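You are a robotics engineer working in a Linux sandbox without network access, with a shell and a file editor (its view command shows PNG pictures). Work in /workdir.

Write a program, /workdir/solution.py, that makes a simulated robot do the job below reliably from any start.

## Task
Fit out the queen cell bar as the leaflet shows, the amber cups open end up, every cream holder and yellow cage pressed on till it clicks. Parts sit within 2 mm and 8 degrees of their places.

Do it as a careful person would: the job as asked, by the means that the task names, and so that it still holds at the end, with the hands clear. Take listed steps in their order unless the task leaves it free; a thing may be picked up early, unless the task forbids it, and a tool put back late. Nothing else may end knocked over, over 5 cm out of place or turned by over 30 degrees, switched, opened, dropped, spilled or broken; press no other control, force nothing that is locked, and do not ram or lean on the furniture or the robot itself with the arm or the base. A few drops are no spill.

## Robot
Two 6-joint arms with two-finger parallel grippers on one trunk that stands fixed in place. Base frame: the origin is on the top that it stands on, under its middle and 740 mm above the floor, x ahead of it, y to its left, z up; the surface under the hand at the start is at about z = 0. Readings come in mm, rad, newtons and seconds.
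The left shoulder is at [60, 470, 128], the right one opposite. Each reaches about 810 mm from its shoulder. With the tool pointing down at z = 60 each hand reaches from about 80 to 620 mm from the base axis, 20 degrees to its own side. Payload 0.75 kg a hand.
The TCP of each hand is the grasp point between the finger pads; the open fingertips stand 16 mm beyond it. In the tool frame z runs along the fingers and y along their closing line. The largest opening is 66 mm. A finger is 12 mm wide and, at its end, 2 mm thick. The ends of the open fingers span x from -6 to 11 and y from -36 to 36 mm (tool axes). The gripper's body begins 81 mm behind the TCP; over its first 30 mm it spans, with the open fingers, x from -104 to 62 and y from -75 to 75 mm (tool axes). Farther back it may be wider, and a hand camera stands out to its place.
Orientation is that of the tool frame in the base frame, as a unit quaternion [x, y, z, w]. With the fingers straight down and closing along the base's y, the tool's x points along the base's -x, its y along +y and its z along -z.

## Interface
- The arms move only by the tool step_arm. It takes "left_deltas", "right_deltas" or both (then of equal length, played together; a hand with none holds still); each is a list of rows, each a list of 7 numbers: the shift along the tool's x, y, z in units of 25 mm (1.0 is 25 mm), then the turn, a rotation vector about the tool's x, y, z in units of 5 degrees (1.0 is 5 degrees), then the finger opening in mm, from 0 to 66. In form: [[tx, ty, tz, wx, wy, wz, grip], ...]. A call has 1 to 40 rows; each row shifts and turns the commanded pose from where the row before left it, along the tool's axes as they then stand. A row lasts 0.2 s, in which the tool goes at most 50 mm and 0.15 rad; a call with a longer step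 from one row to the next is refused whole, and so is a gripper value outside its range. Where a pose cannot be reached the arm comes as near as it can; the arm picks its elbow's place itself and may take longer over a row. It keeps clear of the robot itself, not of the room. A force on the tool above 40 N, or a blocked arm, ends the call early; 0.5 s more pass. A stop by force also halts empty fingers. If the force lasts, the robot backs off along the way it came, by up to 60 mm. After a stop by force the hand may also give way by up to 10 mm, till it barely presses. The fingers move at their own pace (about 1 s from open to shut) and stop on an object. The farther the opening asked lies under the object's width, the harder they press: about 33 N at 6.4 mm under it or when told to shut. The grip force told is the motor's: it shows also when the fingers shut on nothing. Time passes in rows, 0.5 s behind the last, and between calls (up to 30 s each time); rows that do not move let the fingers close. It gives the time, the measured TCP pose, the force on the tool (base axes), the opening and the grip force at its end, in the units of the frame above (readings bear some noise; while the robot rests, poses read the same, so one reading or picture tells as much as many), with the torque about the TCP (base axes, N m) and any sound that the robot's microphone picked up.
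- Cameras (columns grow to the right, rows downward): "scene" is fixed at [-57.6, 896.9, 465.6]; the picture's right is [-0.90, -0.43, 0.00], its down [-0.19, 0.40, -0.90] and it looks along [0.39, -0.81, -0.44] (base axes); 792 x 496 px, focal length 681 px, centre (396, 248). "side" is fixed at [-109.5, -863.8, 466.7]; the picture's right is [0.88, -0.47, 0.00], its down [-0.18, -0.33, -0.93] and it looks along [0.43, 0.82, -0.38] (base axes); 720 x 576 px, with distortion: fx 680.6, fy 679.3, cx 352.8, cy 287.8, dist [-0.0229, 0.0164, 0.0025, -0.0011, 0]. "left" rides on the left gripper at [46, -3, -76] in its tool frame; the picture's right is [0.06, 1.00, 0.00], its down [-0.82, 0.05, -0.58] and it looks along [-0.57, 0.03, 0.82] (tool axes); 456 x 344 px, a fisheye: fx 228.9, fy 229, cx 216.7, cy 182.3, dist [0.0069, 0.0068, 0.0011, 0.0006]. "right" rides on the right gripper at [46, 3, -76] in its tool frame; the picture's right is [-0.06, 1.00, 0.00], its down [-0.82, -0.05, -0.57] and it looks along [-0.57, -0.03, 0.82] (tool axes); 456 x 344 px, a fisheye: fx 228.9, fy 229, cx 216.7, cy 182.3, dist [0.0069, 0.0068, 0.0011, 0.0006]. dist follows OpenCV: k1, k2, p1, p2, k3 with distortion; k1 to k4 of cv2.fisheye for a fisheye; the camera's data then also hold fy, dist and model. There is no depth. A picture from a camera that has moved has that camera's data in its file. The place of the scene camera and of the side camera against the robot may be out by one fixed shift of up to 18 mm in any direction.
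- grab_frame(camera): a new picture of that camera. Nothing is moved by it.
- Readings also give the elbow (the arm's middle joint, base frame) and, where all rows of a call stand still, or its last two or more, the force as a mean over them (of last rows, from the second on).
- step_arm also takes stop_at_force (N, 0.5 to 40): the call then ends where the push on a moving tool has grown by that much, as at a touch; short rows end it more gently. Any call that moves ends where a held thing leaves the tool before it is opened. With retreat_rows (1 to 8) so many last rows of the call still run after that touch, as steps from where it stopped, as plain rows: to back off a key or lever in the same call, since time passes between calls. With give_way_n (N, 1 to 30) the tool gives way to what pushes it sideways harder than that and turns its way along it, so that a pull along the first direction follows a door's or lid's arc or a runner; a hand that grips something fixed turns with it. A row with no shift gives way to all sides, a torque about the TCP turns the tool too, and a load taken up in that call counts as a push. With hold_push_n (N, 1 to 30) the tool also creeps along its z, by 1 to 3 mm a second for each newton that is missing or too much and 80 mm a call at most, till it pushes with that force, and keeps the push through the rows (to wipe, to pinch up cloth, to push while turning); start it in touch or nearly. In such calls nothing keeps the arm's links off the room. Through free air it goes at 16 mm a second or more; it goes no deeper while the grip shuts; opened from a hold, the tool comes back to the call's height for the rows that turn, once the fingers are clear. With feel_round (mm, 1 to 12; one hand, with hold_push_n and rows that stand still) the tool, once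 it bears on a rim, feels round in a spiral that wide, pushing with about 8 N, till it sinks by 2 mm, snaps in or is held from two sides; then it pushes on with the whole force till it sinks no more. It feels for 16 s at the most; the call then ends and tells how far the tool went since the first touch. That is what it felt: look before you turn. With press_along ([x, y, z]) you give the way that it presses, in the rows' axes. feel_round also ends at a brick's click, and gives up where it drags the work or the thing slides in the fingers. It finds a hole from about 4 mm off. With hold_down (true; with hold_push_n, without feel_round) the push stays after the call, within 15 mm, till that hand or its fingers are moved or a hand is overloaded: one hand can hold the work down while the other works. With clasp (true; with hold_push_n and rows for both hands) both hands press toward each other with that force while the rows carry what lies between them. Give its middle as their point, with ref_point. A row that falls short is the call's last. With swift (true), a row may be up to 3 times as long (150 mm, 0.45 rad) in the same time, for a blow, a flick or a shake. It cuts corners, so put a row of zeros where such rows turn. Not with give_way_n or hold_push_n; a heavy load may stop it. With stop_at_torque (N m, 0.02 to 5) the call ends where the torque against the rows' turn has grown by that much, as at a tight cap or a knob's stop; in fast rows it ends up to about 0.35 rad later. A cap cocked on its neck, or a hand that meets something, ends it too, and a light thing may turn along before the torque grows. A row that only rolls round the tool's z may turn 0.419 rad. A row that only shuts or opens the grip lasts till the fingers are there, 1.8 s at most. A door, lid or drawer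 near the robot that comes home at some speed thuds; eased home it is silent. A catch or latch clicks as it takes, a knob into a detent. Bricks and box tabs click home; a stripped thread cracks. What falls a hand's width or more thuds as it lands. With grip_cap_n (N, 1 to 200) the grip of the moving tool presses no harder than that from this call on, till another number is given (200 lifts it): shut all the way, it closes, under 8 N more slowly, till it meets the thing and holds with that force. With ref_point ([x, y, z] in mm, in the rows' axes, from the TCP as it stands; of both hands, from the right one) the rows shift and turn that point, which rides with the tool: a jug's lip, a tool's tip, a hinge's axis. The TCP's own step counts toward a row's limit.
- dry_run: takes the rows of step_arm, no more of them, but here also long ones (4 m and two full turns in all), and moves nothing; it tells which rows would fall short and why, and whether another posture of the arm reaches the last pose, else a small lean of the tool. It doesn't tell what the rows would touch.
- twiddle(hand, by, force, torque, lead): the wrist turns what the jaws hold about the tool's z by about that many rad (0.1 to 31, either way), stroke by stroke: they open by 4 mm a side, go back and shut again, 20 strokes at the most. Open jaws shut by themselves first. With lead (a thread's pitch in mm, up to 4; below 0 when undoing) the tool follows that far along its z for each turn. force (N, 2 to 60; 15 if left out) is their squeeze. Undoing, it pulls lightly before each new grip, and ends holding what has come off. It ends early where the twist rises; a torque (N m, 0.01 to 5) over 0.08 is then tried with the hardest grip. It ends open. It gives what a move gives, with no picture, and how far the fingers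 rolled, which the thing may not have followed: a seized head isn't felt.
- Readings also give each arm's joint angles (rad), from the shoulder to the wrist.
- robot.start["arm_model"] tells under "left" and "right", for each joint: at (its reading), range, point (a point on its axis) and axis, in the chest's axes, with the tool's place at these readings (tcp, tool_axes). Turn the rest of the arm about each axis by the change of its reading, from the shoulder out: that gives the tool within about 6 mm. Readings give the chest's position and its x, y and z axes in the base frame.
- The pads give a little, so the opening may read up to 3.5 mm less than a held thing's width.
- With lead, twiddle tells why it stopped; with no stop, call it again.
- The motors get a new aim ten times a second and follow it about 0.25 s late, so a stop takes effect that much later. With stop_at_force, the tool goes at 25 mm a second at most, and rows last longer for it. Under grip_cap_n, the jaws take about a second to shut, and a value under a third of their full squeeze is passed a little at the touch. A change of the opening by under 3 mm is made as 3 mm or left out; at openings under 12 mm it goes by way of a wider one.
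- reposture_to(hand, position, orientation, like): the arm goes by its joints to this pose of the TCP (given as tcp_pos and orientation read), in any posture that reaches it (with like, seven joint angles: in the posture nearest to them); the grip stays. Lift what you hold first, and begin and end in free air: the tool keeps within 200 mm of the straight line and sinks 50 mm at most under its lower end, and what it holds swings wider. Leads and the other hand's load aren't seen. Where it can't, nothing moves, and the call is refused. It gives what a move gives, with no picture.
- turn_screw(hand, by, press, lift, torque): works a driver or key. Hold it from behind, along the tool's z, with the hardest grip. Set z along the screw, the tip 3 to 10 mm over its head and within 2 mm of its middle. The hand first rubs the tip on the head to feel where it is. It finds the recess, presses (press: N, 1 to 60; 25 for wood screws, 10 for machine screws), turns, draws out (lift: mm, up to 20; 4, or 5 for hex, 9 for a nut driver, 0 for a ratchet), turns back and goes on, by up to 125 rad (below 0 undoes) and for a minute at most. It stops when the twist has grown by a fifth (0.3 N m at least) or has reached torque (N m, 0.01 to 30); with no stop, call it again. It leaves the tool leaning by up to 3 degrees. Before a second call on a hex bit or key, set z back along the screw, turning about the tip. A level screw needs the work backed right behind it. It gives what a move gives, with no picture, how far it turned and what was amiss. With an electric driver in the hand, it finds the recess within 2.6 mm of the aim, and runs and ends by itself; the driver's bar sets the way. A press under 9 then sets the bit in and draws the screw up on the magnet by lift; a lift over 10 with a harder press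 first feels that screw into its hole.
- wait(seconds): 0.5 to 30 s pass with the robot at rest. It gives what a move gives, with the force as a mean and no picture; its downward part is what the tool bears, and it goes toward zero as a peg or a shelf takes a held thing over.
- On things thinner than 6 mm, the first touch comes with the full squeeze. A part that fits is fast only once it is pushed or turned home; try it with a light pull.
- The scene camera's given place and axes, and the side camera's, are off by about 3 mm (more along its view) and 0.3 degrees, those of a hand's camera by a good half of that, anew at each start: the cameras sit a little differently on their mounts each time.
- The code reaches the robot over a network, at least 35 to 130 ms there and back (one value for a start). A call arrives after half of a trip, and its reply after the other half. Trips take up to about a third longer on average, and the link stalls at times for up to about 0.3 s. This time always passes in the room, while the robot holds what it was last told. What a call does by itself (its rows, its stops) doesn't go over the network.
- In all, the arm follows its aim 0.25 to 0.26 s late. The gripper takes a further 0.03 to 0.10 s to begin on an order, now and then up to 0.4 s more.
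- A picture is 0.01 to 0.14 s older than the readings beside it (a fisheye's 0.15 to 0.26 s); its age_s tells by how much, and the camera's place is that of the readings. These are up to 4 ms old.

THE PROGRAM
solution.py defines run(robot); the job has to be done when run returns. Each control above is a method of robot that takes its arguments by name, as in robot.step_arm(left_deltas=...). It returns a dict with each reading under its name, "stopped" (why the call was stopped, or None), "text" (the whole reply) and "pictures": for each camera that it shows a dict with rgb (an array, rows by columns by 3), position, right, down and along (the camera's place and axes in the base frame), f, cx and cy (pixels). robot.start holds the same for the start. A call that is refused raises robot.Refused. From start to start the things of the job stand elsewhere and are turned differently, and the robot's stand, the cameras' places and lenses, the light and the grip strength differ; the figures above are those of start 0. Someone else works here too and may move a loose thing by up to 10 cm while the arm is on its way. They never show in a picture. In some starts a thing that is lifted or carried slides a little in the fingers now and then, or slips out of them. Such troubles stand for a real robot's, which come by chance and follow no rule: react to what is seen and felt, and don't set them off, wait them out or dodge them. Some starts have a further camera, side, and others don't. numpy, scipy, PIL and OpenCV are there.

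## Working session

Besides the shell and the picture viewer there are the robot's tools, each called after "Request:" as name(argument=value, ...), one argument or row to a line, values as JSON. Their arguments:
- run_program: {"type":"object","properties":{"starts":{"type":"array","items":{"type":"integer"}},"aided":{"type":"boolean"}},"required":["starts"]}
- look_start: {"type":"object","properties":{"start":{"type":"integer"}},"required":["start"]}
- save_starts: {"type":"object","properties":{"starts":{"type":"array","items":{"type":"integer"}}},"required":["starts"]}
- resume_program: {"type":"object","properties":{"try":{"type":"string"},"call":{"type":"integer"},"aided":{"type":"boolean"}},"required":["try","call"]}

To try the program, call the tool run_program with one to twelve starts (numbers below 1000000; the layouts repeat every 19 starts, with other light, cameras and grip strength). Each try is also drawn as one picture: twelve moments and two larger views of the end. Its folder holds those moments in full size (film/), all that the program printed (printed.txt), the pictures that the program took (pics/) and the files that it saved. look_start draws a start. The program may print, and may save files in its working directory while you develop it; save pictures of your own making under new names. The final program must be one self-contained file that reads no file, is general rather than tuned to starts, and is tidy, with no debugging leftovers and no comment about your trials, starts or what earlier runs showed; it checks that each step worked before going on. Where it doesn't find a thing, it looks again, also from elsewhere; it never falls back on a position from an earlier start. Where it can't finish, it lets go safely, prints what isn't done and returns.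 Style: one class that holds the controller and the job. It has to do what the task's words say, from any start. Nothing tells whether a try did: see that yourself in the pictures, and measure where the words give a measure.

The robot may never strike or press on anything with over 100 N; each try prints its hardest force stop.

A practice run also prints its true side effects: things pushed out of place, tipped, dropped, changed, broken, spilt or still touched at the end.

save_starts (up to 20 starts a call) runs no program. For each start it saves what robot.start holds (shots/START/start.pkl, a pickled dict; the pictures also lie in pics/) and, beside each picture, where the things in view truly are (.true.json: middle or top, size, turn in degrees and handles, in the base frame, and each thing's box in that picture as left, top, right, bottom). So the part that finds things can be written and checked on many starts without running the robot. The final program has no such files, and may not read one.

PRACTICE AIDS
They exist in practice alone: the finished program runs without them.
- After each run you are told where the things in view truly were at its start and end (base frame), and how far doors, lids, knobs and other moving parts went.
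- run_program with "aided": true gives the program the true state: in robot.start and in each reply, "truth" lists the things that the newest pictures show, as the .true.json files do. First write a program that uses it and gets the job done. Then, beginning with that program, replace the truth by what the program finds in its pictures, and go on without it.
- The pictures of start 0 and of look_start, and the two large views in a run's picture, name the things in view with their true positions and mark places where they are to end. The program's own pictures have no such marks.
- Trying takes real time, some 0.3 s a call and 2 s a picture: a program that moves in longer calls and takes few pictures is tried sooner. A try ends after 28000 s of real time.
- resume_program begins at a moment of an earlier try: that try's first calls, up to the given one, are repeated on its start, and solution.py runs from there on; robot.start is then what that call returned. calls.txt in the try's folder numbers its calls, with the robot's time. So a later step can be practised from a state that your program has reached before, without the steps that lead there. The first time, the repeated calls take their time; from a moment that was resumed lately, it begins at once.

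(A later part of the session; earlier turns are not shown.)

```bash
cd /workdir; cat runs/023_start0/out.txt | cut -c1-330
```

```text
[43 v11] survey ['white', 'green', 'brown'] ca447,-435(0.42) ca381,-489(0.34) ho279,456(0.30) ca285,-387(0.22) ho363,501(0.19) ho435,-81(0.18) ca444,-24(0.18) cu537,300(0.17) cu270,321(0.11) ho381,-501(0.11) cu510,306(0.09) cu282,252(0.07)
[86 v24] cal right [-0.   0.4 -1.3  4.2  1.3 -0.6] [-0.7 -1.  -2.3  0.3] [ 0.2  0.8 -1.2] [-0.1 -0.1 -0. ] [30 10  7 19 13 33  4  8  4 21  4] [291.3  10.6   1.2]
[133 v38] cal left [-0.6 -0.1 -0.1 -0.1  0.2  5.8] [ 0.2  0.   3.3 -0.7] [-0.6 -0.4 -2.2] [-0.1  0.   0.2] [ 4  9 14  7  2  6 15 11  9 38 14] [302.3   3.4   0.1]
[170 v48] survey ['white', 'green', 'brown'] ca447,-405(0.60) ca279,-354(0.53) ca378,-459(0.50) ca426,-3(0.49) ho324,231(0.42) ho357,498(0.41) ho276,465(0.38) cu528,318(0.31) ho417,-63(0.29) cu282,330(0.25) cu270,258(0.21) cu243,216(0.20)

# [170 v48] t=354 holder [324. 231.  10.] 0.42
[177 v50] ident left [325.1 230.4  14.5] tilt 1 az 162 sc 453 lead 203 fill 0.61 T[325 227  13] t0 d[0.1 3.4 1.5]
[177 v50] move left lift 1.5 h80 p-0 op37 c0.2 lean 0 -> S75 h0 tilt 0 c0.4
[180 v51] pregrasp shift [0.1 0.9 0. ] sc 280 fill 0.66 T[325 227  13] t0 d[0.3 4.3 1.5]
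[189 v52] held [ 3.4  0.3 13. ] d [0.4 0.3 0.1] lean -3.2/-0.2 op 20.7 sc 162 fill 0.56 T[324 227  47] t0 d[0.5 4.1 1.5]
[192 v53] held [ 6.  -0.3 23.2] d [ 2.6 -0.5 10.2] lean -0.8/-3.2 op 20.7 sc -39 fill 0.05 T[298  76  71] t0 d[-0.3  2.9 -8.7]
[192 v53]    gap [-4.8  0.7 20.6] seat [302.7  78.3  41.8] n138 sh0.95
[205 v54] held [ 2.6  0.3 12.9] d [-0.8 -0.  -0.1] lean -0.1/-3.2 op 20.7 sc 41 fill 0.18 T[302  76  62] t1 d[3.4 3.5 1.3]
[205 v54]    gap [ 3.1  1.6 21.9] seat [302.6  78.1  41.5] n138 sh0.99
[218 v55] held [ 3.   0.2 14.3] d [-0.4 -0.   1.3] lean -3.0/-3.2 op 20.7 sc 178 fill 0.28 T[299  75  51] t1 d[2.8 3.1 0.1]
[218 v55]    gap [-1.2  0.3  9.6] seat [302.6  77.9  41.8] n113 sh0.90
[222 v56] held [ 3.   0.3 12.7] d [-0.4 -0.  -0.3] lean -0.8/-3.2 op 20.7 sc 86 fill 0.20 T[299  75  53] t3 d[3.1 3.  1.9]
[222 v56]    gap [-0.9  0.3 13.3] seat [303.2  77.9  41.8] n96 sh0.75
[226 v57] held [ 3.1  0.3 14.2] d [-0.3  0.1  1.2] lean -3.2/-3.2 op 20.7 sc 150 fill 0.27 T[300  74  51] t1 d[3.2 3.5 0.2]
[226 v57]    gap [ 0.1 -0.3  9.4] seat [302.7  78.   41.9] n123 sh0.96
      >> 233 heard: snap
   press 0:0.9,-0.6,7.9/-0 3:0.2,0.3,6.8/4 6:0.2,0.4,5.2/7 9:0.3,0.3,4.3/10 12:0.6,0.3,3.2/14 15:0.4,0.2,0.4/14! 18:0.3,0.2,0.4/21 21:0.3,0.2,0.3/25 24:0.3,0.2,-0.1/26 27:0.2,0.1,-0.4/24 30:0.0,0.3,-3.1/27 33:-0.2,0.2,-5.8/37
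[244 v58] SEATED holder 75.0 T[300  75  42] t0 d[ 2.2  3.4 -0.3]

# [244 v58] t=440 holder [357. 498.  10.] 0.41
[250 v60] ident left [356.6 499.2   8.4] tilt 6 az -110 sc 132 lead 132 fill 0.17 T[359 495   8] t0 d[-2.4  4.2  0.4]
[250 v60] move left lift 0.4 h-60 p-0 op37 c0.3 lean 0 -> S25 h-180 tilt 0 c0.9
[253 v61] pregrasp shift [-0.3 -1.7  0. ] sc 104 fill 0.54 T[359 495   8] t0 d[-2.7  2.5  0.4]
[261 v62] held [ 1.1  0.2 13.4] d [-1.   0.2  0.7] lean -1.5/0.0 op 20.9 sc 42 fill 0.29 T[357 495  42] t0 d[-1.9  1.7 -0.6]
[264 v63] held [ 0.3  0.4 13.8] d [-0.9  0.2  0.4] lean 2.9/-1.5 op 20.9 sc 93 fill 0.28 T[297  25  75] t1 d[-0.3  3.3 -0.8]
[264 v63]    gap [-3.5 -1.5 32.7] seat [301.5  28.6  41.6] n184 sh0.74
[274 v64] held [ 1.3  0.4 13.1] d [ 0.2  0.2 -0.3] lean -2.3/-1.5 op 20.9 sc 197 fill 0.36 T[300  26  55] t3 d[ 0.9  3.3 -0.4]
[274 v64]    gap [ 1.2 -0.4 13.1] seat [301.9  28.8  41.7] n137 sh0.82
[286 v65] held [ 0.7  0.3 13.4] d [-0.4  0.1 -0.1] lean 0.2/-1.5 op 20.9 sc 110 fill 0.26 T[299  26  53] t2 d[0.7 3.6 0.3]
[286 v65]    gap [-0.4 -0.1 11.5] seat [301.2  28.8  41.7] n116 sh0.67
      >> 293 heard: snap
   press 0:0.8,-1.1,7.1/1 3:0.7,-1.0,6.7/4 6:0.7,-1.1,5.5/6 9:0.4,-1.1,4.8/8 12:0.5,-1.3,3.3/12 15:0.7,-1.0,-0.2/13! 18:0.7,-1.1,-0.3/14 21:0.8,-1.1,-0.3/20 24:0.8,-1.2,-0.4/23 27:0.6,-1.1,-0.8/24 30:0.5,-1.1,-1.2/28 33:0.0,-1.1,-5.1/27
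[304 v66] SEATED holder 25.0 T[300  25  42] t0 d[ 2.3  3.4 -0.3]

# [304 v66] t=513 holder [276. 465.  10.] 0.38
[310 v68] ident left [272.7 464.7  10.1] tilt 5 az 68 sc 191 lead 187 fill 0.60 T[275 463   8] t0 d[-2.3  1.7  2.1]
[310 v68] move left lift 2.1 h60 p-0 op37 c0.1 lean 0 -> S-25 h0 tilt 0 c0.7
[313 v69] pregrasp shift [0.9 0.6 0. ] sc 97 fill 0.63 T[275 463   8] t0 d[-1.4  2.3  2.1]
[321 v70] held [ 1.9  0.2 13.7] d [-0.1  0.2  1.1] lean 0.1/0.1 op 20.7 sc 44 fill 0.44 T[274 463  41] t0 d[-1.5  3.7  0.5]
[324 v71] held [ 1.4  0.2 14.3] d [-0.5  0.   0.6] lean 1.8/0.1 op 20.7 sc 47 fill 0.17 T[294 -25  73] t0 d[5.3 3.  0.3]
[324 v71]    gap [-4.1  0.3 32. ] seat [303.9 -22.2  41.5] n138 sh0.77
[329 v72] held [ 1.7  0.2 14.9] d [-0.2  0.   1.2] lean -2.0/0.1 op 20.7 sc 229 fill 0.33 T[299 -25  52] t2 d[ 4.2  2.5 -0.7]
[329 v72]    gap [-0.8  0.1  9.9] seat [303.7 -22.2  41.6] n139 sh0.93
[337 v73] held [ 1.6  0.3 15.3] d [-0.3  0.1  1.6] lean -2.9/0.1 op 20.7 sc 120 fill 0.26 T[299 -25  53] t1 d[ 4.2  3.  -1.1]
[337 v73]    gap [-0.2  0.4 10.8] seat [303.7 -22.3  41.5] n105 sh0.70
      >> 344 heard: snap
   press 0:0.4,0.4,6.4/-1 3:0.4,0.3,6.2/3 6:0.2,0.4,4.9/7 9:0.0,0.4,3.7/10 12:0.1,0.3,2.6/10 15:0.8,0.2,0.1/16! 18:0.8,0.5,-0.5/18 21:0.8,0.4,-0.6/24 24:0.8,0.4,-0.7/24 27:0.7,0.4,-1.0/25 30:0.5,0.2,-3.6/26 33:0.2,0.2,-6.3/30
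[355 v74] SEATED holder -25.0 T[300 -25  42] t0 d[ 2.4  3.4 -0.3]

# [355 v74] t=580 holder [417. -63.  10.] 0.29
[361 v76] ident left [417.6 -64.6   8.1] tilt 1 az -165 sc 121 lead 121 fill 0.41 T[414 -68   8] t0 d[3.6 3.4 0.1]
[369 v78] ident right [416.8 -64.9   9.3] tilt 6 az -154 sc 101 lead 101 fill 0.15 T[414 -68   8] t0 d[2.8 3.1 1.3]
[369 v78] move right lift 1.3 h-160 p-0 op37 c0.3 lean 0 -> S-75 h-180 tilt 0 c0.4
[372 v79] pregrasp shift [-0.7 -1.1  0. ] sc 83 fill 0.53 T[414 -68   8] t0 d[2.1 2.  1.3]
[382 v80] held [ 1.7 -0.2 12.5] d [-0.6 -0.2 -0.1] lean 3.8/-0.5 op 20.7 sc 22 fill 0.27 T[415 -69  41] t0 d[0.6 2.1 2.1]
[385 v81] held [ 2.2 -0.2 11.5] d [ 0.5  0.1 -1. ] lean 1.1/3.8 op 20.7 sc 102 fill 0.30 T[303 -76  72] t1 d[1.  3.8 1.9]
[385 v81]    gap [ 2.   0.1 31.4] seat [301.3 -71.7  42.3] n120 sh0.78
[393 v82] held [ 2.9 -0.1 11.7] d [ 1.2  0.1 -0.8] lean -3.7/3.8 op 20.7 sc 293 fill 0.45 T[301 -76  52] t2 d[1.7 3.5 2.5]
[393 v82]    gap [ 1.1  0.1 11.3] seat [301.9 -71.8  42.7] n99 sh0.73
[398 v83] held [ 2.7 -0.2 11.4] d [ 0.9  0.1 -1.1] lean -1.7/3.8 op 20.7 sc 164 fill 0.31 T[300 -76  52] t4 d[1.9 3.5 2.7]
[398 v83]    gap [ 0.4 -0.2 11.5] seat [300.6 -71.8  42.6] n93 sh0.70
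      >> 405 heard: snap
   press 0:0.9,0.7,7.4/0 3:0.7,0.4,6.5/6 6:0.8,0.4,6.3/6 9:0.8,0.6,5.9/9 12:0.7,0.6,4.5/12 15:0.4,0.4,1.3/16! 18:0.4,0.3,1.2/20 21:0.5,0.3,1.2/22 24:0.5,0.3,0.3/25 27:0.7,0.2,-1.2/26 30:0.5,0.5,-1.8/34
[415 v84] SEATED holder -75.0 T[300 -75  42] t0 d[ 2.5  3.4 -0.3]
[452 v94] survey ['white', 'green', 'brown'] ca447,-405(0.59) ca279,-354(0.52) ca423,-3(0.52) ca378,-462(0.48) cu528,318(0.28) cu282,330(0.26) cu270,258(0.23) cu243,216(0.22)

# [452 v94] t=720 cup [528. 318.  10.] 0.28
[459 v96] ident left [528.  319.3   7. ] tilt 2 az -24 sc 546 lead 243 fill 0.53 T[529 314   7] t0 d[-1.   5.3  0. ]
[459 v96] move left lift 0.5 h-100 p-0 op27 c0.2 lean 0 -> S75 h-180 tilt 0 c0.3
[462 v97] pregrasp shift [-0.2 -0.5  0. ] sc 290 fill 0.61 T[529 314   7] t0 d[-1.2  4.7  0. ]
[469 v98] held [ 3.6  0.  16.6] d [ 1.   0.  -0.6] lean -1.9/0.2 op 11.2 sc 179 fill 0.48 T[526 316  32] t0 d[-1.9  4.  -1. ]
[472 v99] held [ 3.9  0.3 16.2] d [ 0.3  0.3 -0.4] lean -1.2/-1.9 op 11.2 sc 271 fill 0.49 T[300  75  85] t1 d[ 1.   3.2 -0.8]
[472 v99]    gap [ 1.4 -1.2 33. ] seat [301.4  78.5  51.6] n161 sh0.81
[476 v100] held [ 3.4  0.3 16.5] d [-0.3  0.2 -0.1] lean 1.1/-1.9 op 11.2 sc 174 fill 0.37 T[299  76  61] t1 d[ 0.5  3.7 -1.1]
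[476 v100]    gap [-0.9  0.4  8.3] seat [301.6  78.4  51.6] n144 sh0.87
[487 v101] held [ 3.4  0.3 16.8] d [-0.3  0.2  0.2] lean 0.6/-1.9 op 11.2 sc 209 fill 0.43 T[299  76  61] t2 d[ 1.   3.6 -1. ]
[487 v101]    gap [-0.2  0.2  8.3] seat [301.8  78.6  51.9] n138 sh0.93
   press 0:0.5,0.1,1.7/1
[492 v102] SEATED cup 75.0 T[300  75  51] t0 d[2.2 3.4 0.5]

# [492 v102] t=775 cup [282. 330.  10.] 0.26
[498 v104] ident left [278.7 329.3  12.3] tilt 0 az -73 sc 688 lead 354 fill 0.67 T[280 326  12] t0 d[-1.3  3.3  0.3]
[498 v104] move left lift 0.8 h-140 p-0 op27 c0.3 lean 0 -> S25 h-180 tilt 0 c0.7
[501 v105] pregrasp shift [-0.4 -0.1  0. ] sc 296 fill 0.55 T[280 326  12] t0 d[-1.6  3.2  0.3]
[508 v106] held [ 4.2  0.3 17.8] d [ 1.4  0.3 -0.4] lean -0.3/0.1 op 11.0 sc 222 fill 0.62 T[277 330  39] t1 d[-1.8  2.  -0.6]
[511 v107] held [ 4.2  0.2 18.2] d [-0.  -0.   0.4] lean -1.1/-0.3 op 11.0 sc 257 fill 0.47 T[300  25  84] t1 d[ 1.1  3.5 -1.1]
[511 v107]    gap [ 1.  -0.5 31.6] seat [301.8  28.4  51.4] n182 sh0.77
[522 v108] held [ 3.8  0.2 17.7] d [-0.4 -0.  -0.2] lean 4.5/-0.3 op 11.0 sc 171 fill 0.37 T[299  26  62] t0 d[ 0.6  3.8 -0.8]
[522 v108]    gap [-0.8 -0.1 10. ] seat [301.5  28.7  51.3] n154 sh0.77
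[526 v109] held [ 4.   0.4 17.6] d [-0.2  0.1 -0.2] lean 5.3/-0.3 op 11.0 sc 175 fill 0.39 T[299  26  60] t5 d[0.9 3.2 0.1]
[526 v109]    gap [-0.2  0.2  8.4] seat [301.5  28.4  51.8] n110 sh0.62
   press 0:0.4,0.1,2.7/4
[531 v110] SEATED cup 25.0 T[300  25  51] t0 d[2.3 3.4 0.5]

# [531 v110] t=821 cup [270. 258.  10.] 0.23
[537 v112] ident left [266.6 258.5  12.4] tilt 1 az -164 sc 699 lead 381 fill 0.66 T[267 255  12] t0 d[-0.4  3.5  0.4]
[537 v112] move left lift 0.9 h-120 p-0 op27 c0.3 lean 0 -> S-25 h-180 tilt 0 c0.8
[540 v113] pregrasp shift [-0.3 -0.6  0. ] sc 284 fill 0.54 T[267 255  12] t0 d[-0.7  2.9  0.4]
[550 v114] held [ 3.1  0.1 17.8] d [0.9 0.1 0.5] lean -1.0/0.3 op 11.0 sc 258 fill 0.65 T[265 256  38] t1 d[-0.5  2.3  0.6]
[553 v115] held [ 3.4  0.3 17.3] d [ 0.3  0.2 -0.6] lean 0.9/-1.0 op 11.0 sc 240 fill 0.47 T[300 -25  84] t1 d[2.4 2.9 1.2]
[553 v115]    gap [ 1.7 -0.6 34. ] seat [302.2 -21.9  51.3] n174 sh0.75
[565 v116] held [ 2.8  0.3 17.2] d [-0.3  0.2 -0.6] lean 5.9/-1.0 op 11.0 sc 162 fill 0.39 T[298 -24  59] t1 d[2.  3.2 0.5]
[565 v116]    gap [-1.2 -0.   8.4] seat [302.2 -21.5  51.2] n130 sh0.74
[574 v117] held [ 2.9  0.4 17.6] d [-0.2  0.3 -0.2] lean 3.3/-1.0 op 11.0 sc 201 fill 0.42 T[298 -24  60] t6 d[ 2.5  3.4 -0.2]
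[574 v117]    gap [ 0.4 -0.4  8.6] seat [302.  -21.4  51.3] n111 sh0.62
   press 0:-0.8,0.4,4.9/3
[579 v118] SEATED cup -25.0 T[301 -25  53] t37 d[ 1.4  3.4 -1.5]

# [579 v118] t=877 cup [243. 216.  10.] 0.22
[585 v120] ident left [240.3 215.   12.4] tilt 1 az 87 sc 639 lead 379 fill 0.45 T[240 212  12] t0 d[0.3 3.  0.4]
[585 v120] move left lift 0.9 h-180 p-15 op27 c1.0 lean 15 -> S-75 h160 tilt 0 c1.6
[588 v121] pregrasp shift [-0.4  0.3  0. ] sc 396 fill 0.79 T[240 212  12] t0 d[-0.1  3.3  0.4]
[598 v122] held [ 2.2  0.1 16.8] d [ 1.6  0.1 -0.7] lean 18.2/15.1 op 11.2 sc 284 fill 0.72 T[239 216  36] t0 d[-0.5  2.8  0.5]
[601 v123] held [ 1.7  0.1 17.4] d [-0.5 -0.1  0.6] lean 20.5/18.2 op 11.2 sc 169 fill 0.37 T[300 -75  86] t0 d[ 2.7  3.2 -0.6]
[601 v123]    gap [ 0.5 -0.8 34.1] seat [302.5 -71.3  51.5] n84 sh0.74
[614 v124] held [ 1.6  0.1 17.5] d [-0.6 -0.   0.7] lean 19.9/18.2 op 11.2 sc 187 fill 0.37 T[299 -75  61] t6 d[ 2.2  3.7 -1.2]
[614 v124]    gap [-0.6 -0.9  8.8] seat [302.8 -71.2  51.2] n69 sh0.70
[620 v125] held [ 1.8  0.1 17.5] d [-0.4 -0.   0.7] lean 18.6/18.2 op 11.2 sc 164 fill 0.34 T[300 -75  60] t5 d[ 2.1  4.2 -0.8]
[620 v125] jig NOFIT
[620 v125]    gap [ 0.6 -0.1  8.1] seat [302.5 -71.6  51.5] 
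[623 v126] held [ 2.2  0.2 16.5] d [-0.1  0.1 -0.2] lean 18.3/18.2 op 11.2 sc 137 fill 0.31 T[299 -75  60] t4 d[2.8 4.  0.5]
[623 v126]    gap [ 0.2 -0.5  9.8] seat [302.7 -71.2  51.1] n67 sh0.66
   press 0:0.4,-1.1,2.3/2
[628 v127] SEATED cup -75.0 T[300 -75  51] t0 d[2.5 3.4 0.5]
[665 v137] survey ['white', 'green', 'brown'] ca447,-405(0.60) ca279,-354(0.53) ca378,-459(0.50) ca426,-3(0.50)

# [665 v137] t=990 cage [ 447. -405.   10.] 0.60
[671 v139] ident right [ 444.5 -406.5   14.7] tilt 90 az -126 sc 3216 lead 807 fill 0.28 T[ 443 -408   12] t90 d[1.5 1.5 2.7]
[671 v139] move right lift 3.0 h-126 p-25 op37 c2.3 lean -65 -> [ 507. -372.] h-80 tilt 0 c3.8
[674 v140] pregrasp shift [-0.  -0.5  0. ] sc 1645 fill 0.45 T[ 443 -408   12] t90 d[1.5 1.  2.7]
[682 v141] held [12.1 -0.3 15.9] d [-0.5 -0.3  1. ] lean -64.7/-63.9 op 21.3 sc 1608 fill 0.33 T[ 442 -409   48] t90 d[0.8 2.5 2.5]
[686 v142] held [11.9 -0.2 16.4] d [-0.1  0.   0.5] lean -65.9/-64.7 op 21.3 sc 1739 fill 0.24 T[ 507 -374   81] t1 d[1.7 1.2 3.8]
[691 v142] down [ 507.2 -372.1   34. ] [0. 0. 1.]

# [693 v142] t=1048 cage [ 507.2 -372.1   34. ] 1.00
[699 v144] ident right [ 507.9 -371.8   36.7] tilt 1 az 153 sc 1390 lead 518 fill 0.18 T[ 506 -374   34] t0 d[1.9 2.2 2.7]
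[699 v144] move right lift 2.7 h-80 p-0 op37 c0.3 lean 0 -> S-75 h0 tilt 0 c0.4
[702 v145] pregrasp shift [-0.4 -1.1  0. ] sc 614 fill 0.55 T[ 506 -374   34] t0 d[1.5 1.1 2.7]
[710 v146] held [ 2.7 -0.4 28.3] d [-0.5 -0.4  0.1] lean 0.5/-0.1 op 21.3 sc 954 fill 0.64 T[ 506 -373   77] t1 d[1.3 1.  2.5]
[713 v147] held [ 3.1 -0.3 28.1] d [ 0.5  0.  -0.2] lean -0.5/0.5 op 21.3 sc 797 fill 0.19 T[297 -75 108] t1 d[ 2.4  3.7 -0.5]
[713 v147]    gap [-3.5 -0.4 28.3] seat [302.6 -71.1  79.2] n184 sh0.84
[726 v148] held [ 3.  -0.3 28.3] d [ 0.3  0.  -0.1] lean -0.4/0.5 op 21.3 sc 813 fill 0.20 T[301 -75  95] t1 d[ 2.2  3.8 -0.2]
[726 v148]    gap [ 0.9 -0.8 15. ] seat [302.6 -71.2  79.4] n161 sh0.81
[737 v149] held [ 3.  -0.3 28. ] d [ 0.3  0.1 -0.4] lean 0.1/0.5 op 21.3 sc 763 fill 0.19 T[300 -75  96] t1 d[ 2.5  3.3 -0.3]
[737 v149]    gap [ 0.2 -0.3 16.3] seat [302.9 -71.2  79.2] n163 sh0.81
      >> 744 heard: snap
   press 0:-1.7,0.1,7.1/-1 3:-1.0,-0.7,2.9/0 6:-0.2,-0.5,0.8/3 9:-0.1,-0.5,0.6/8 12:-0.2,-0.6,0.3/16 15:-0.4,-0.5,-0.7/16! 18:-0.4,-0.4,-0.7/20 21:-0.4,-0.5,-0.7/21 24:-0.1,-0.2,-0.9/25 27:0.0,-0.4,-1.2/26 30:-0.4,-0.8,-4.9/26 33:-0.6,-1.0,-10.3/25
[755 v150] SEATED cage -75.0 T[300 -75  79] t0 d[2.5 3.4 0. ]

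# [755 v150] t=1120 cage [ 279. -354.   10.] 0.53
[761 v152] ident right [ 277.8 -356.4   12.5] tilt 90 az 106 sc 2983 lead 482 fill 0.34 T[ 276 -359   12] t90 d[1.8 2.6 0.5]
[761 v152] move right lift 0.8 h-254 p-25 op37 c2.2 lean -65 -> [ 237. -318.] h-60 tilt 0 c3.3
[764 v153] pregrasp shift [-1.1  1.2  0. ] sc 1967 fill 0.45 T[ 276 -359   12] t90 d[0.7 3.8 0.5]
[773 v154] held [11.4 -0.2 16.5] d [-1.  -0.2  0.6] lean -65.0/-64.6 op 21.3 sc 1456 fill 0.32 T[ 276 -359   51] t90 d[1.1 4.  0.1]
[776 v155] held [11.6 -0.3 16.8] d [ 0.2 -0.1  0.4] lean -66.7/-65.0 op 21.3 sc 1875 fill 0.24 T[ 236 -320   82] t1 d[1.9 2.2 1.1]
[781 v155] down [ 237.4 -317.7   34. ] [-0.  0.  1.]

# [783 v155] t=1177 cage [ 237.4 -317.7   34. ] 1.00
[789 v157] ident right [ 238.  -317.1   34.8] tilt 1 az 140 sc 1324 lead 636 fill 0.13 T[ 237 -321   34] t0 d[1.  3.9 0.8]
[789 v157] move right lift 0.8 h-60 p-0 op37 c0.3 lean 0 -> S-25 h0 tilt 0 c0.7
[792 v158] pregrasp shift [ 0.4 -0.8  0. ] sc 586 fill 0.55 T[ 237 -321   34] t0 d[1.4 3.  0.8]
[804 v159] held [ 2.  -0.4 30.1] d [-1.  -0.4  1.4] lean 0.4/-0.2 op 21.3 sc 977 fill 0.65 T[ 237 -321   78] t1 d[ 2.1  2.8 -0.4]
[807 v160] held [ 1.7 -0.5 31. ] d [-0.4 -0.1  0.9] lean 0.5/0.4 op 21.3 sc 557 fill 0.11 T[300 -27 113] t0 d[ 3.1  4.3 -1.6]
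[807 v160]    gap [ 0.6 -1.5 31.6] seat [302.9 -20.9  79.1] n164 sh0.83
[820 v161] held [ 2.5 -0.4 29.8] d [ 0.5 -0.  -0.3] lean -0.3/0.4 op 21.3 sc 771 fill 0.16 T[299 -25  98] t1 d[ 3.   4.1 -0.7]
[820 v161]    gap [-2.   0.1 17.9] seat [303.1 -20.9  79. ] n162 sh0.86
[833 v162] held [ 2.4 -0.4 30.3] d [ 0.3 -0.   0.3] lean -0.6/0.4 op 21.3 sc 810 fill 0.16 T[300 -25  95] t1 d[ 3.1  3.8 -1.2]
[833 v162]    gap [-0.2 -0.8 14.9] seat [303.  -20.8  78.8] n147 sh0.78
[839 v163] held [ 2.5 -0.5 29.5] d [ 0.5 -0.1 -0.6] lean -0.0/0.4 op 21.3 sc 697 fill 0.14 T[300 -24  97] t1 d[ 2.3  3.7 -0.6]
[839 v163]    gap [ 0.2  0.2 16.8] seat [302.8 -20.7  79. ] n153 sh0.80
      >> 846 heard: snap
   press 0:-0.4,-1.5,4.7/-2 3:-0.5,-0.8,1.8/3 6:-0.6,-0.9,0.3/5 9:-0.7,-0.9,0.3/10 12:-0.6,-0.9,0.3/14 15:-0.4,-0.6,-0.8/17! 18:-0.4,-0.7,-0.8/22 21:-0.3,-0.9,-1.0/24 24:-0.3,-0.7,-2.0/26 27:-0.6,-1.3,-4.9/26 30:-0.8,-1.3,-8.5/26 33:-0.9,-1.9,-17.9/27
[857 v164] SEATED cage -25.0 T[300 -25  79] t0 d[2.4 3.4 0. ]

# [857 v164] t=1263 cage [ 378. -459.   10.] 0.50
[863 v166] ident right [ 375.5 -462.    14.8] tilt 89 az 80 sc 2462 lead 397 fill 0.31 T[ 374 -464   12] t90 d[1.5 2.  2.8]
[863 v166] move right lift 3.0 h80 p-25 op37 c2.1 lean -64 -> [ 426. -507.] h-120 tilt 0 c4.2
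[866 v167] pregrasp shift [-0.2  1.1  0. ] sc 1970 fill 0.47 T[ 374 -464   12] t90 d[1.3 3.1 2.8]
[874 v168] held [10.7 -0.3 15.8] d [-1.1 -0.3  0.7] lean -65.2/-64.3 op 21.6 sc 1658 fill 0.42 T[ 375 -464   50] t90 d[1.5 3.  2.4]
[877 v169] held [10.8 -0.4 16.5] d [ 0.1 -0.1  0.7] lean -66.8/-65.2 op 21.6 sc 1614 fill 0.21 T[ 426 -509   81] t1 d[-0.4  1.   4.1]
[882 v169] down [ 426.4 -506.7   34. ] [0. 0. 1.]

# [884 v169] t=1316 cage [ 426.4 -506.7   34. ] 1.00
[890 v171] ident right [ 427.3 -506.9   37.5] tilt 1 az 121 sc 1484 lead 530 fill 0.22 T[ 426 -509   34] t0 d[1.3 2.1 3.5]
[890 v171] move right lift 3.5 h-100 p-0 op37 c0.3 lean 0 -> S25 h0 tilt 0 c1.7
[893 v172] pregrasp shift [-0.7 -0.8  0. ] sc 266 fill 0.36 T[ 426 -509   34] t0 d[0.5 1.3 3.5]
[907 v173] held [ 1.2 -0.2 29. ] d [-1.2 -0.2  1. ] lean 0.5/-0.1 op 21.1 sc 724 fill 0.52 T[ 427 -509   77] t1 d[0.6 1.6 2.5]
[910 v174] held [ 1.5 -0.4 29.2] d [ 0.3 -0.2  0.2] lean -0.1/0.5 op 21.1 sc 618 fill 0.13 T[298  24 113] t0 d[ 3.4  3.6 -1. ]
[910 v174]    gap [-1.4 -1.3 32.6] seat [302.8  28.9  79. ] n133 sh0.80
[921 v175] held [ 1.8 -0.2 29.1] d [ 0.7 -0.1  0.1] lean -0.7/0.5 op 21.1 sc 609 fill 0.12 T[300  25  97] t0 d[ 2.5  4.2 -1.1]
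[921 v175]    gap [-0.4 -0.2 16.9] seat [302.9  29.3  78.7] n129 sh0.80
      >> 927 heard: snap
   press 0:-0.5,0.8,6.1/2 3:-0.8,0.5,4.5/2 6:-0.5,-0.7,0.4/7 9:-0.2,-0.4,0.3/10 12:-0.4,-0.6,-0.8/15! 15:-0.2,-0.5,-0.9/16 18:0.2,0.0,-1.0/23 21:0.4,-0.5,-1.5/25 24:0.4,-0.7,-1.9/23 27:-0.1,-0.5,-3.3/20 30:-0.7,-1.4,-10.8/25 33:-0.5,-1.6,-20.6/26
[939 v176] SEATED cage 25.0 T[300  25  79] t0 d[2.3 3.4 0. ]

# [939 v176] t=1386 cage [426.  -3.  10.] 0.50
[945 v178] ident right [425.   -6.   14.2] tilt 88 az -55 sc 2955 lead 678 fill 0.44 T[422  -8  12] t90 d[3.  2.  2.2]
[945 v178] move right lift 1.7 h-235 p30 op37 c1.5 lean 58 -> [453.  60.] h80 tilt 90 c4.1
[948 v179] pregrasp shift [-0.3 -0.1  0. ] sc 1409 fill 0.44 T[422  -8  12] t90 d[2.7 2.  2.2]
[957 v180] held [-5.6 -0.1 19.4] d [-0.9 -0.1  0.5] lean 58.4/58.2 op 21.3 sc 932 fill 0.24 T[423  -8  52] t90 d[2.4 1.9 2.3]
[960 v181] held [-5.3 -0.  19.8] d [0.3 0.1 0.4] lean 57.8/58.4 op 21.3 sc 777 fill 0.40 T[450  58  60] t92 d[2.4 2.7 2.1]
[969 v181] down [452.4  59.9  11.5] [-0.2 -1.   0. ]

# [971 v181] t=1431 cage [452.4  59.9  11.5] 1.00
[977 v183] ident right [455.1  61.8  12.4] tilt 89 az -100 sc 2460 lead 719 fill 0.38 T[452  58  12] t90 d[3.1 3.8 0.4]
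[977 v183] move right lift 0.4 h-100 p-35 op37 c2.1 lean -54 -> [453.  87.] h80 tilt 0 c2.8
[980 v184] pregrasp shift [-0.  -1.8  0. ] sc 1867 fill 0.53 T[452  58  12] t90 d[3.  2.  0.4]
[986 v185] held [10.9 -0.1 19.1] d [-0.3 -0.1  0.5] lean -54.8/-54.3 op 20.9 sc 1496 fill 0.35 T[453  57  47] t90 d[2.7 3.1 0.8]
[989 v186] held [11.   0.1 19.2] d [0.1 0.3 0.1] lean -54.5/-54.8 op 20.9 sc 1932 fill 0.38 T[450  84  84] t2 d[3.  4.1 0.7]
[997 v186] down [454.9  85.8  34. ] [-0.  0.  1.]

# [999 v186] t=1478 cage [454.9  85.8  34. ] 1.00
[1005 v188] ident right [452.8  85.   35.3] tilt 1 az -142 sc 2581 lead 427 fill 0.66 T[450  82  34] t0 d[2.8 3.  1.3]
[1013 v190] ident left [451.7  86.6  33.8] tilt 0 az -140 sc 1952 lead 475 fill 0.55 T[450  82  34] t0 d[ 1.7  4.6 -0.2]
[1013 v190] move left lift -0.2 h-100 p-0 op37 c0.3 lean 0 -> S75 h-180 tilt 0 c0.4
[1016 v191] pregrasp shift [-0.4 -1.2  0. ] sc 350 fill 0.46 T[450  82  34] t0 d[ 1.3  3.5 -0.2]
[1030 v192] held [ 1.4 -0.3 28.4] d [ 0.4 -0.3  0.3] lean 0.7/0.7 op 20.9 sc 282 fill 0.33 T[447  83  77] t1 d[ 1.   3.4 -0.8]
[1033 v193] held [ 1.4  0.1 29.4] d [-0.   0.4  1. ] lean -0.2/0.7 op 20.9 sc 899 fill 0.18 T[298  73 113] t0 d[ 1.2  3.5 -1.3]
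[1033 v193]    gap [-0.7 -3.7 33.1] seat [301.6  79.1  78.7] n110 sh0.69
[1042 v194] held [ 1.8 -0.1 28.1] d [ 0.4  0.2 -0.3] lean 0.3/0.7 op 20.9 sc 950 fill 0.20 T[300  76  96] t1 d[1.  3.8 0.3]
[1042 v194]    gap [ 0.1  0.3 17.5] seat [302.   78.8  79. ] n107 sh0.69
      >> 1049 heard: snap
   press 0:0.6,-0.6,3.1/0 3:0.7,-0.5,1.4/2 6:0.7,-0.5,1.1/8 9:0.7,-0.5,1.1/10 12:0.7,-0.6,1.0/14 15:0.3,-0.3,-0.2/14! 18:0.3,-0.4,-0.2/19 21:0.2,-0.4,-0.2/20 24:0.1,-0.3,-0.3/25 27:-0.2,-0.4,-0.7/25 30:-0.9,0.1,-4.5/24 33:-0.9,-0.1,-8.5/26
[1060 v195] SEATED cage 75.0 T[300  75  79] t0 d[2.2 3.4 0. ]
END calls 1062 views 196 t 1580 real 944 cpu 119 [3, 3, 3, 3]
```

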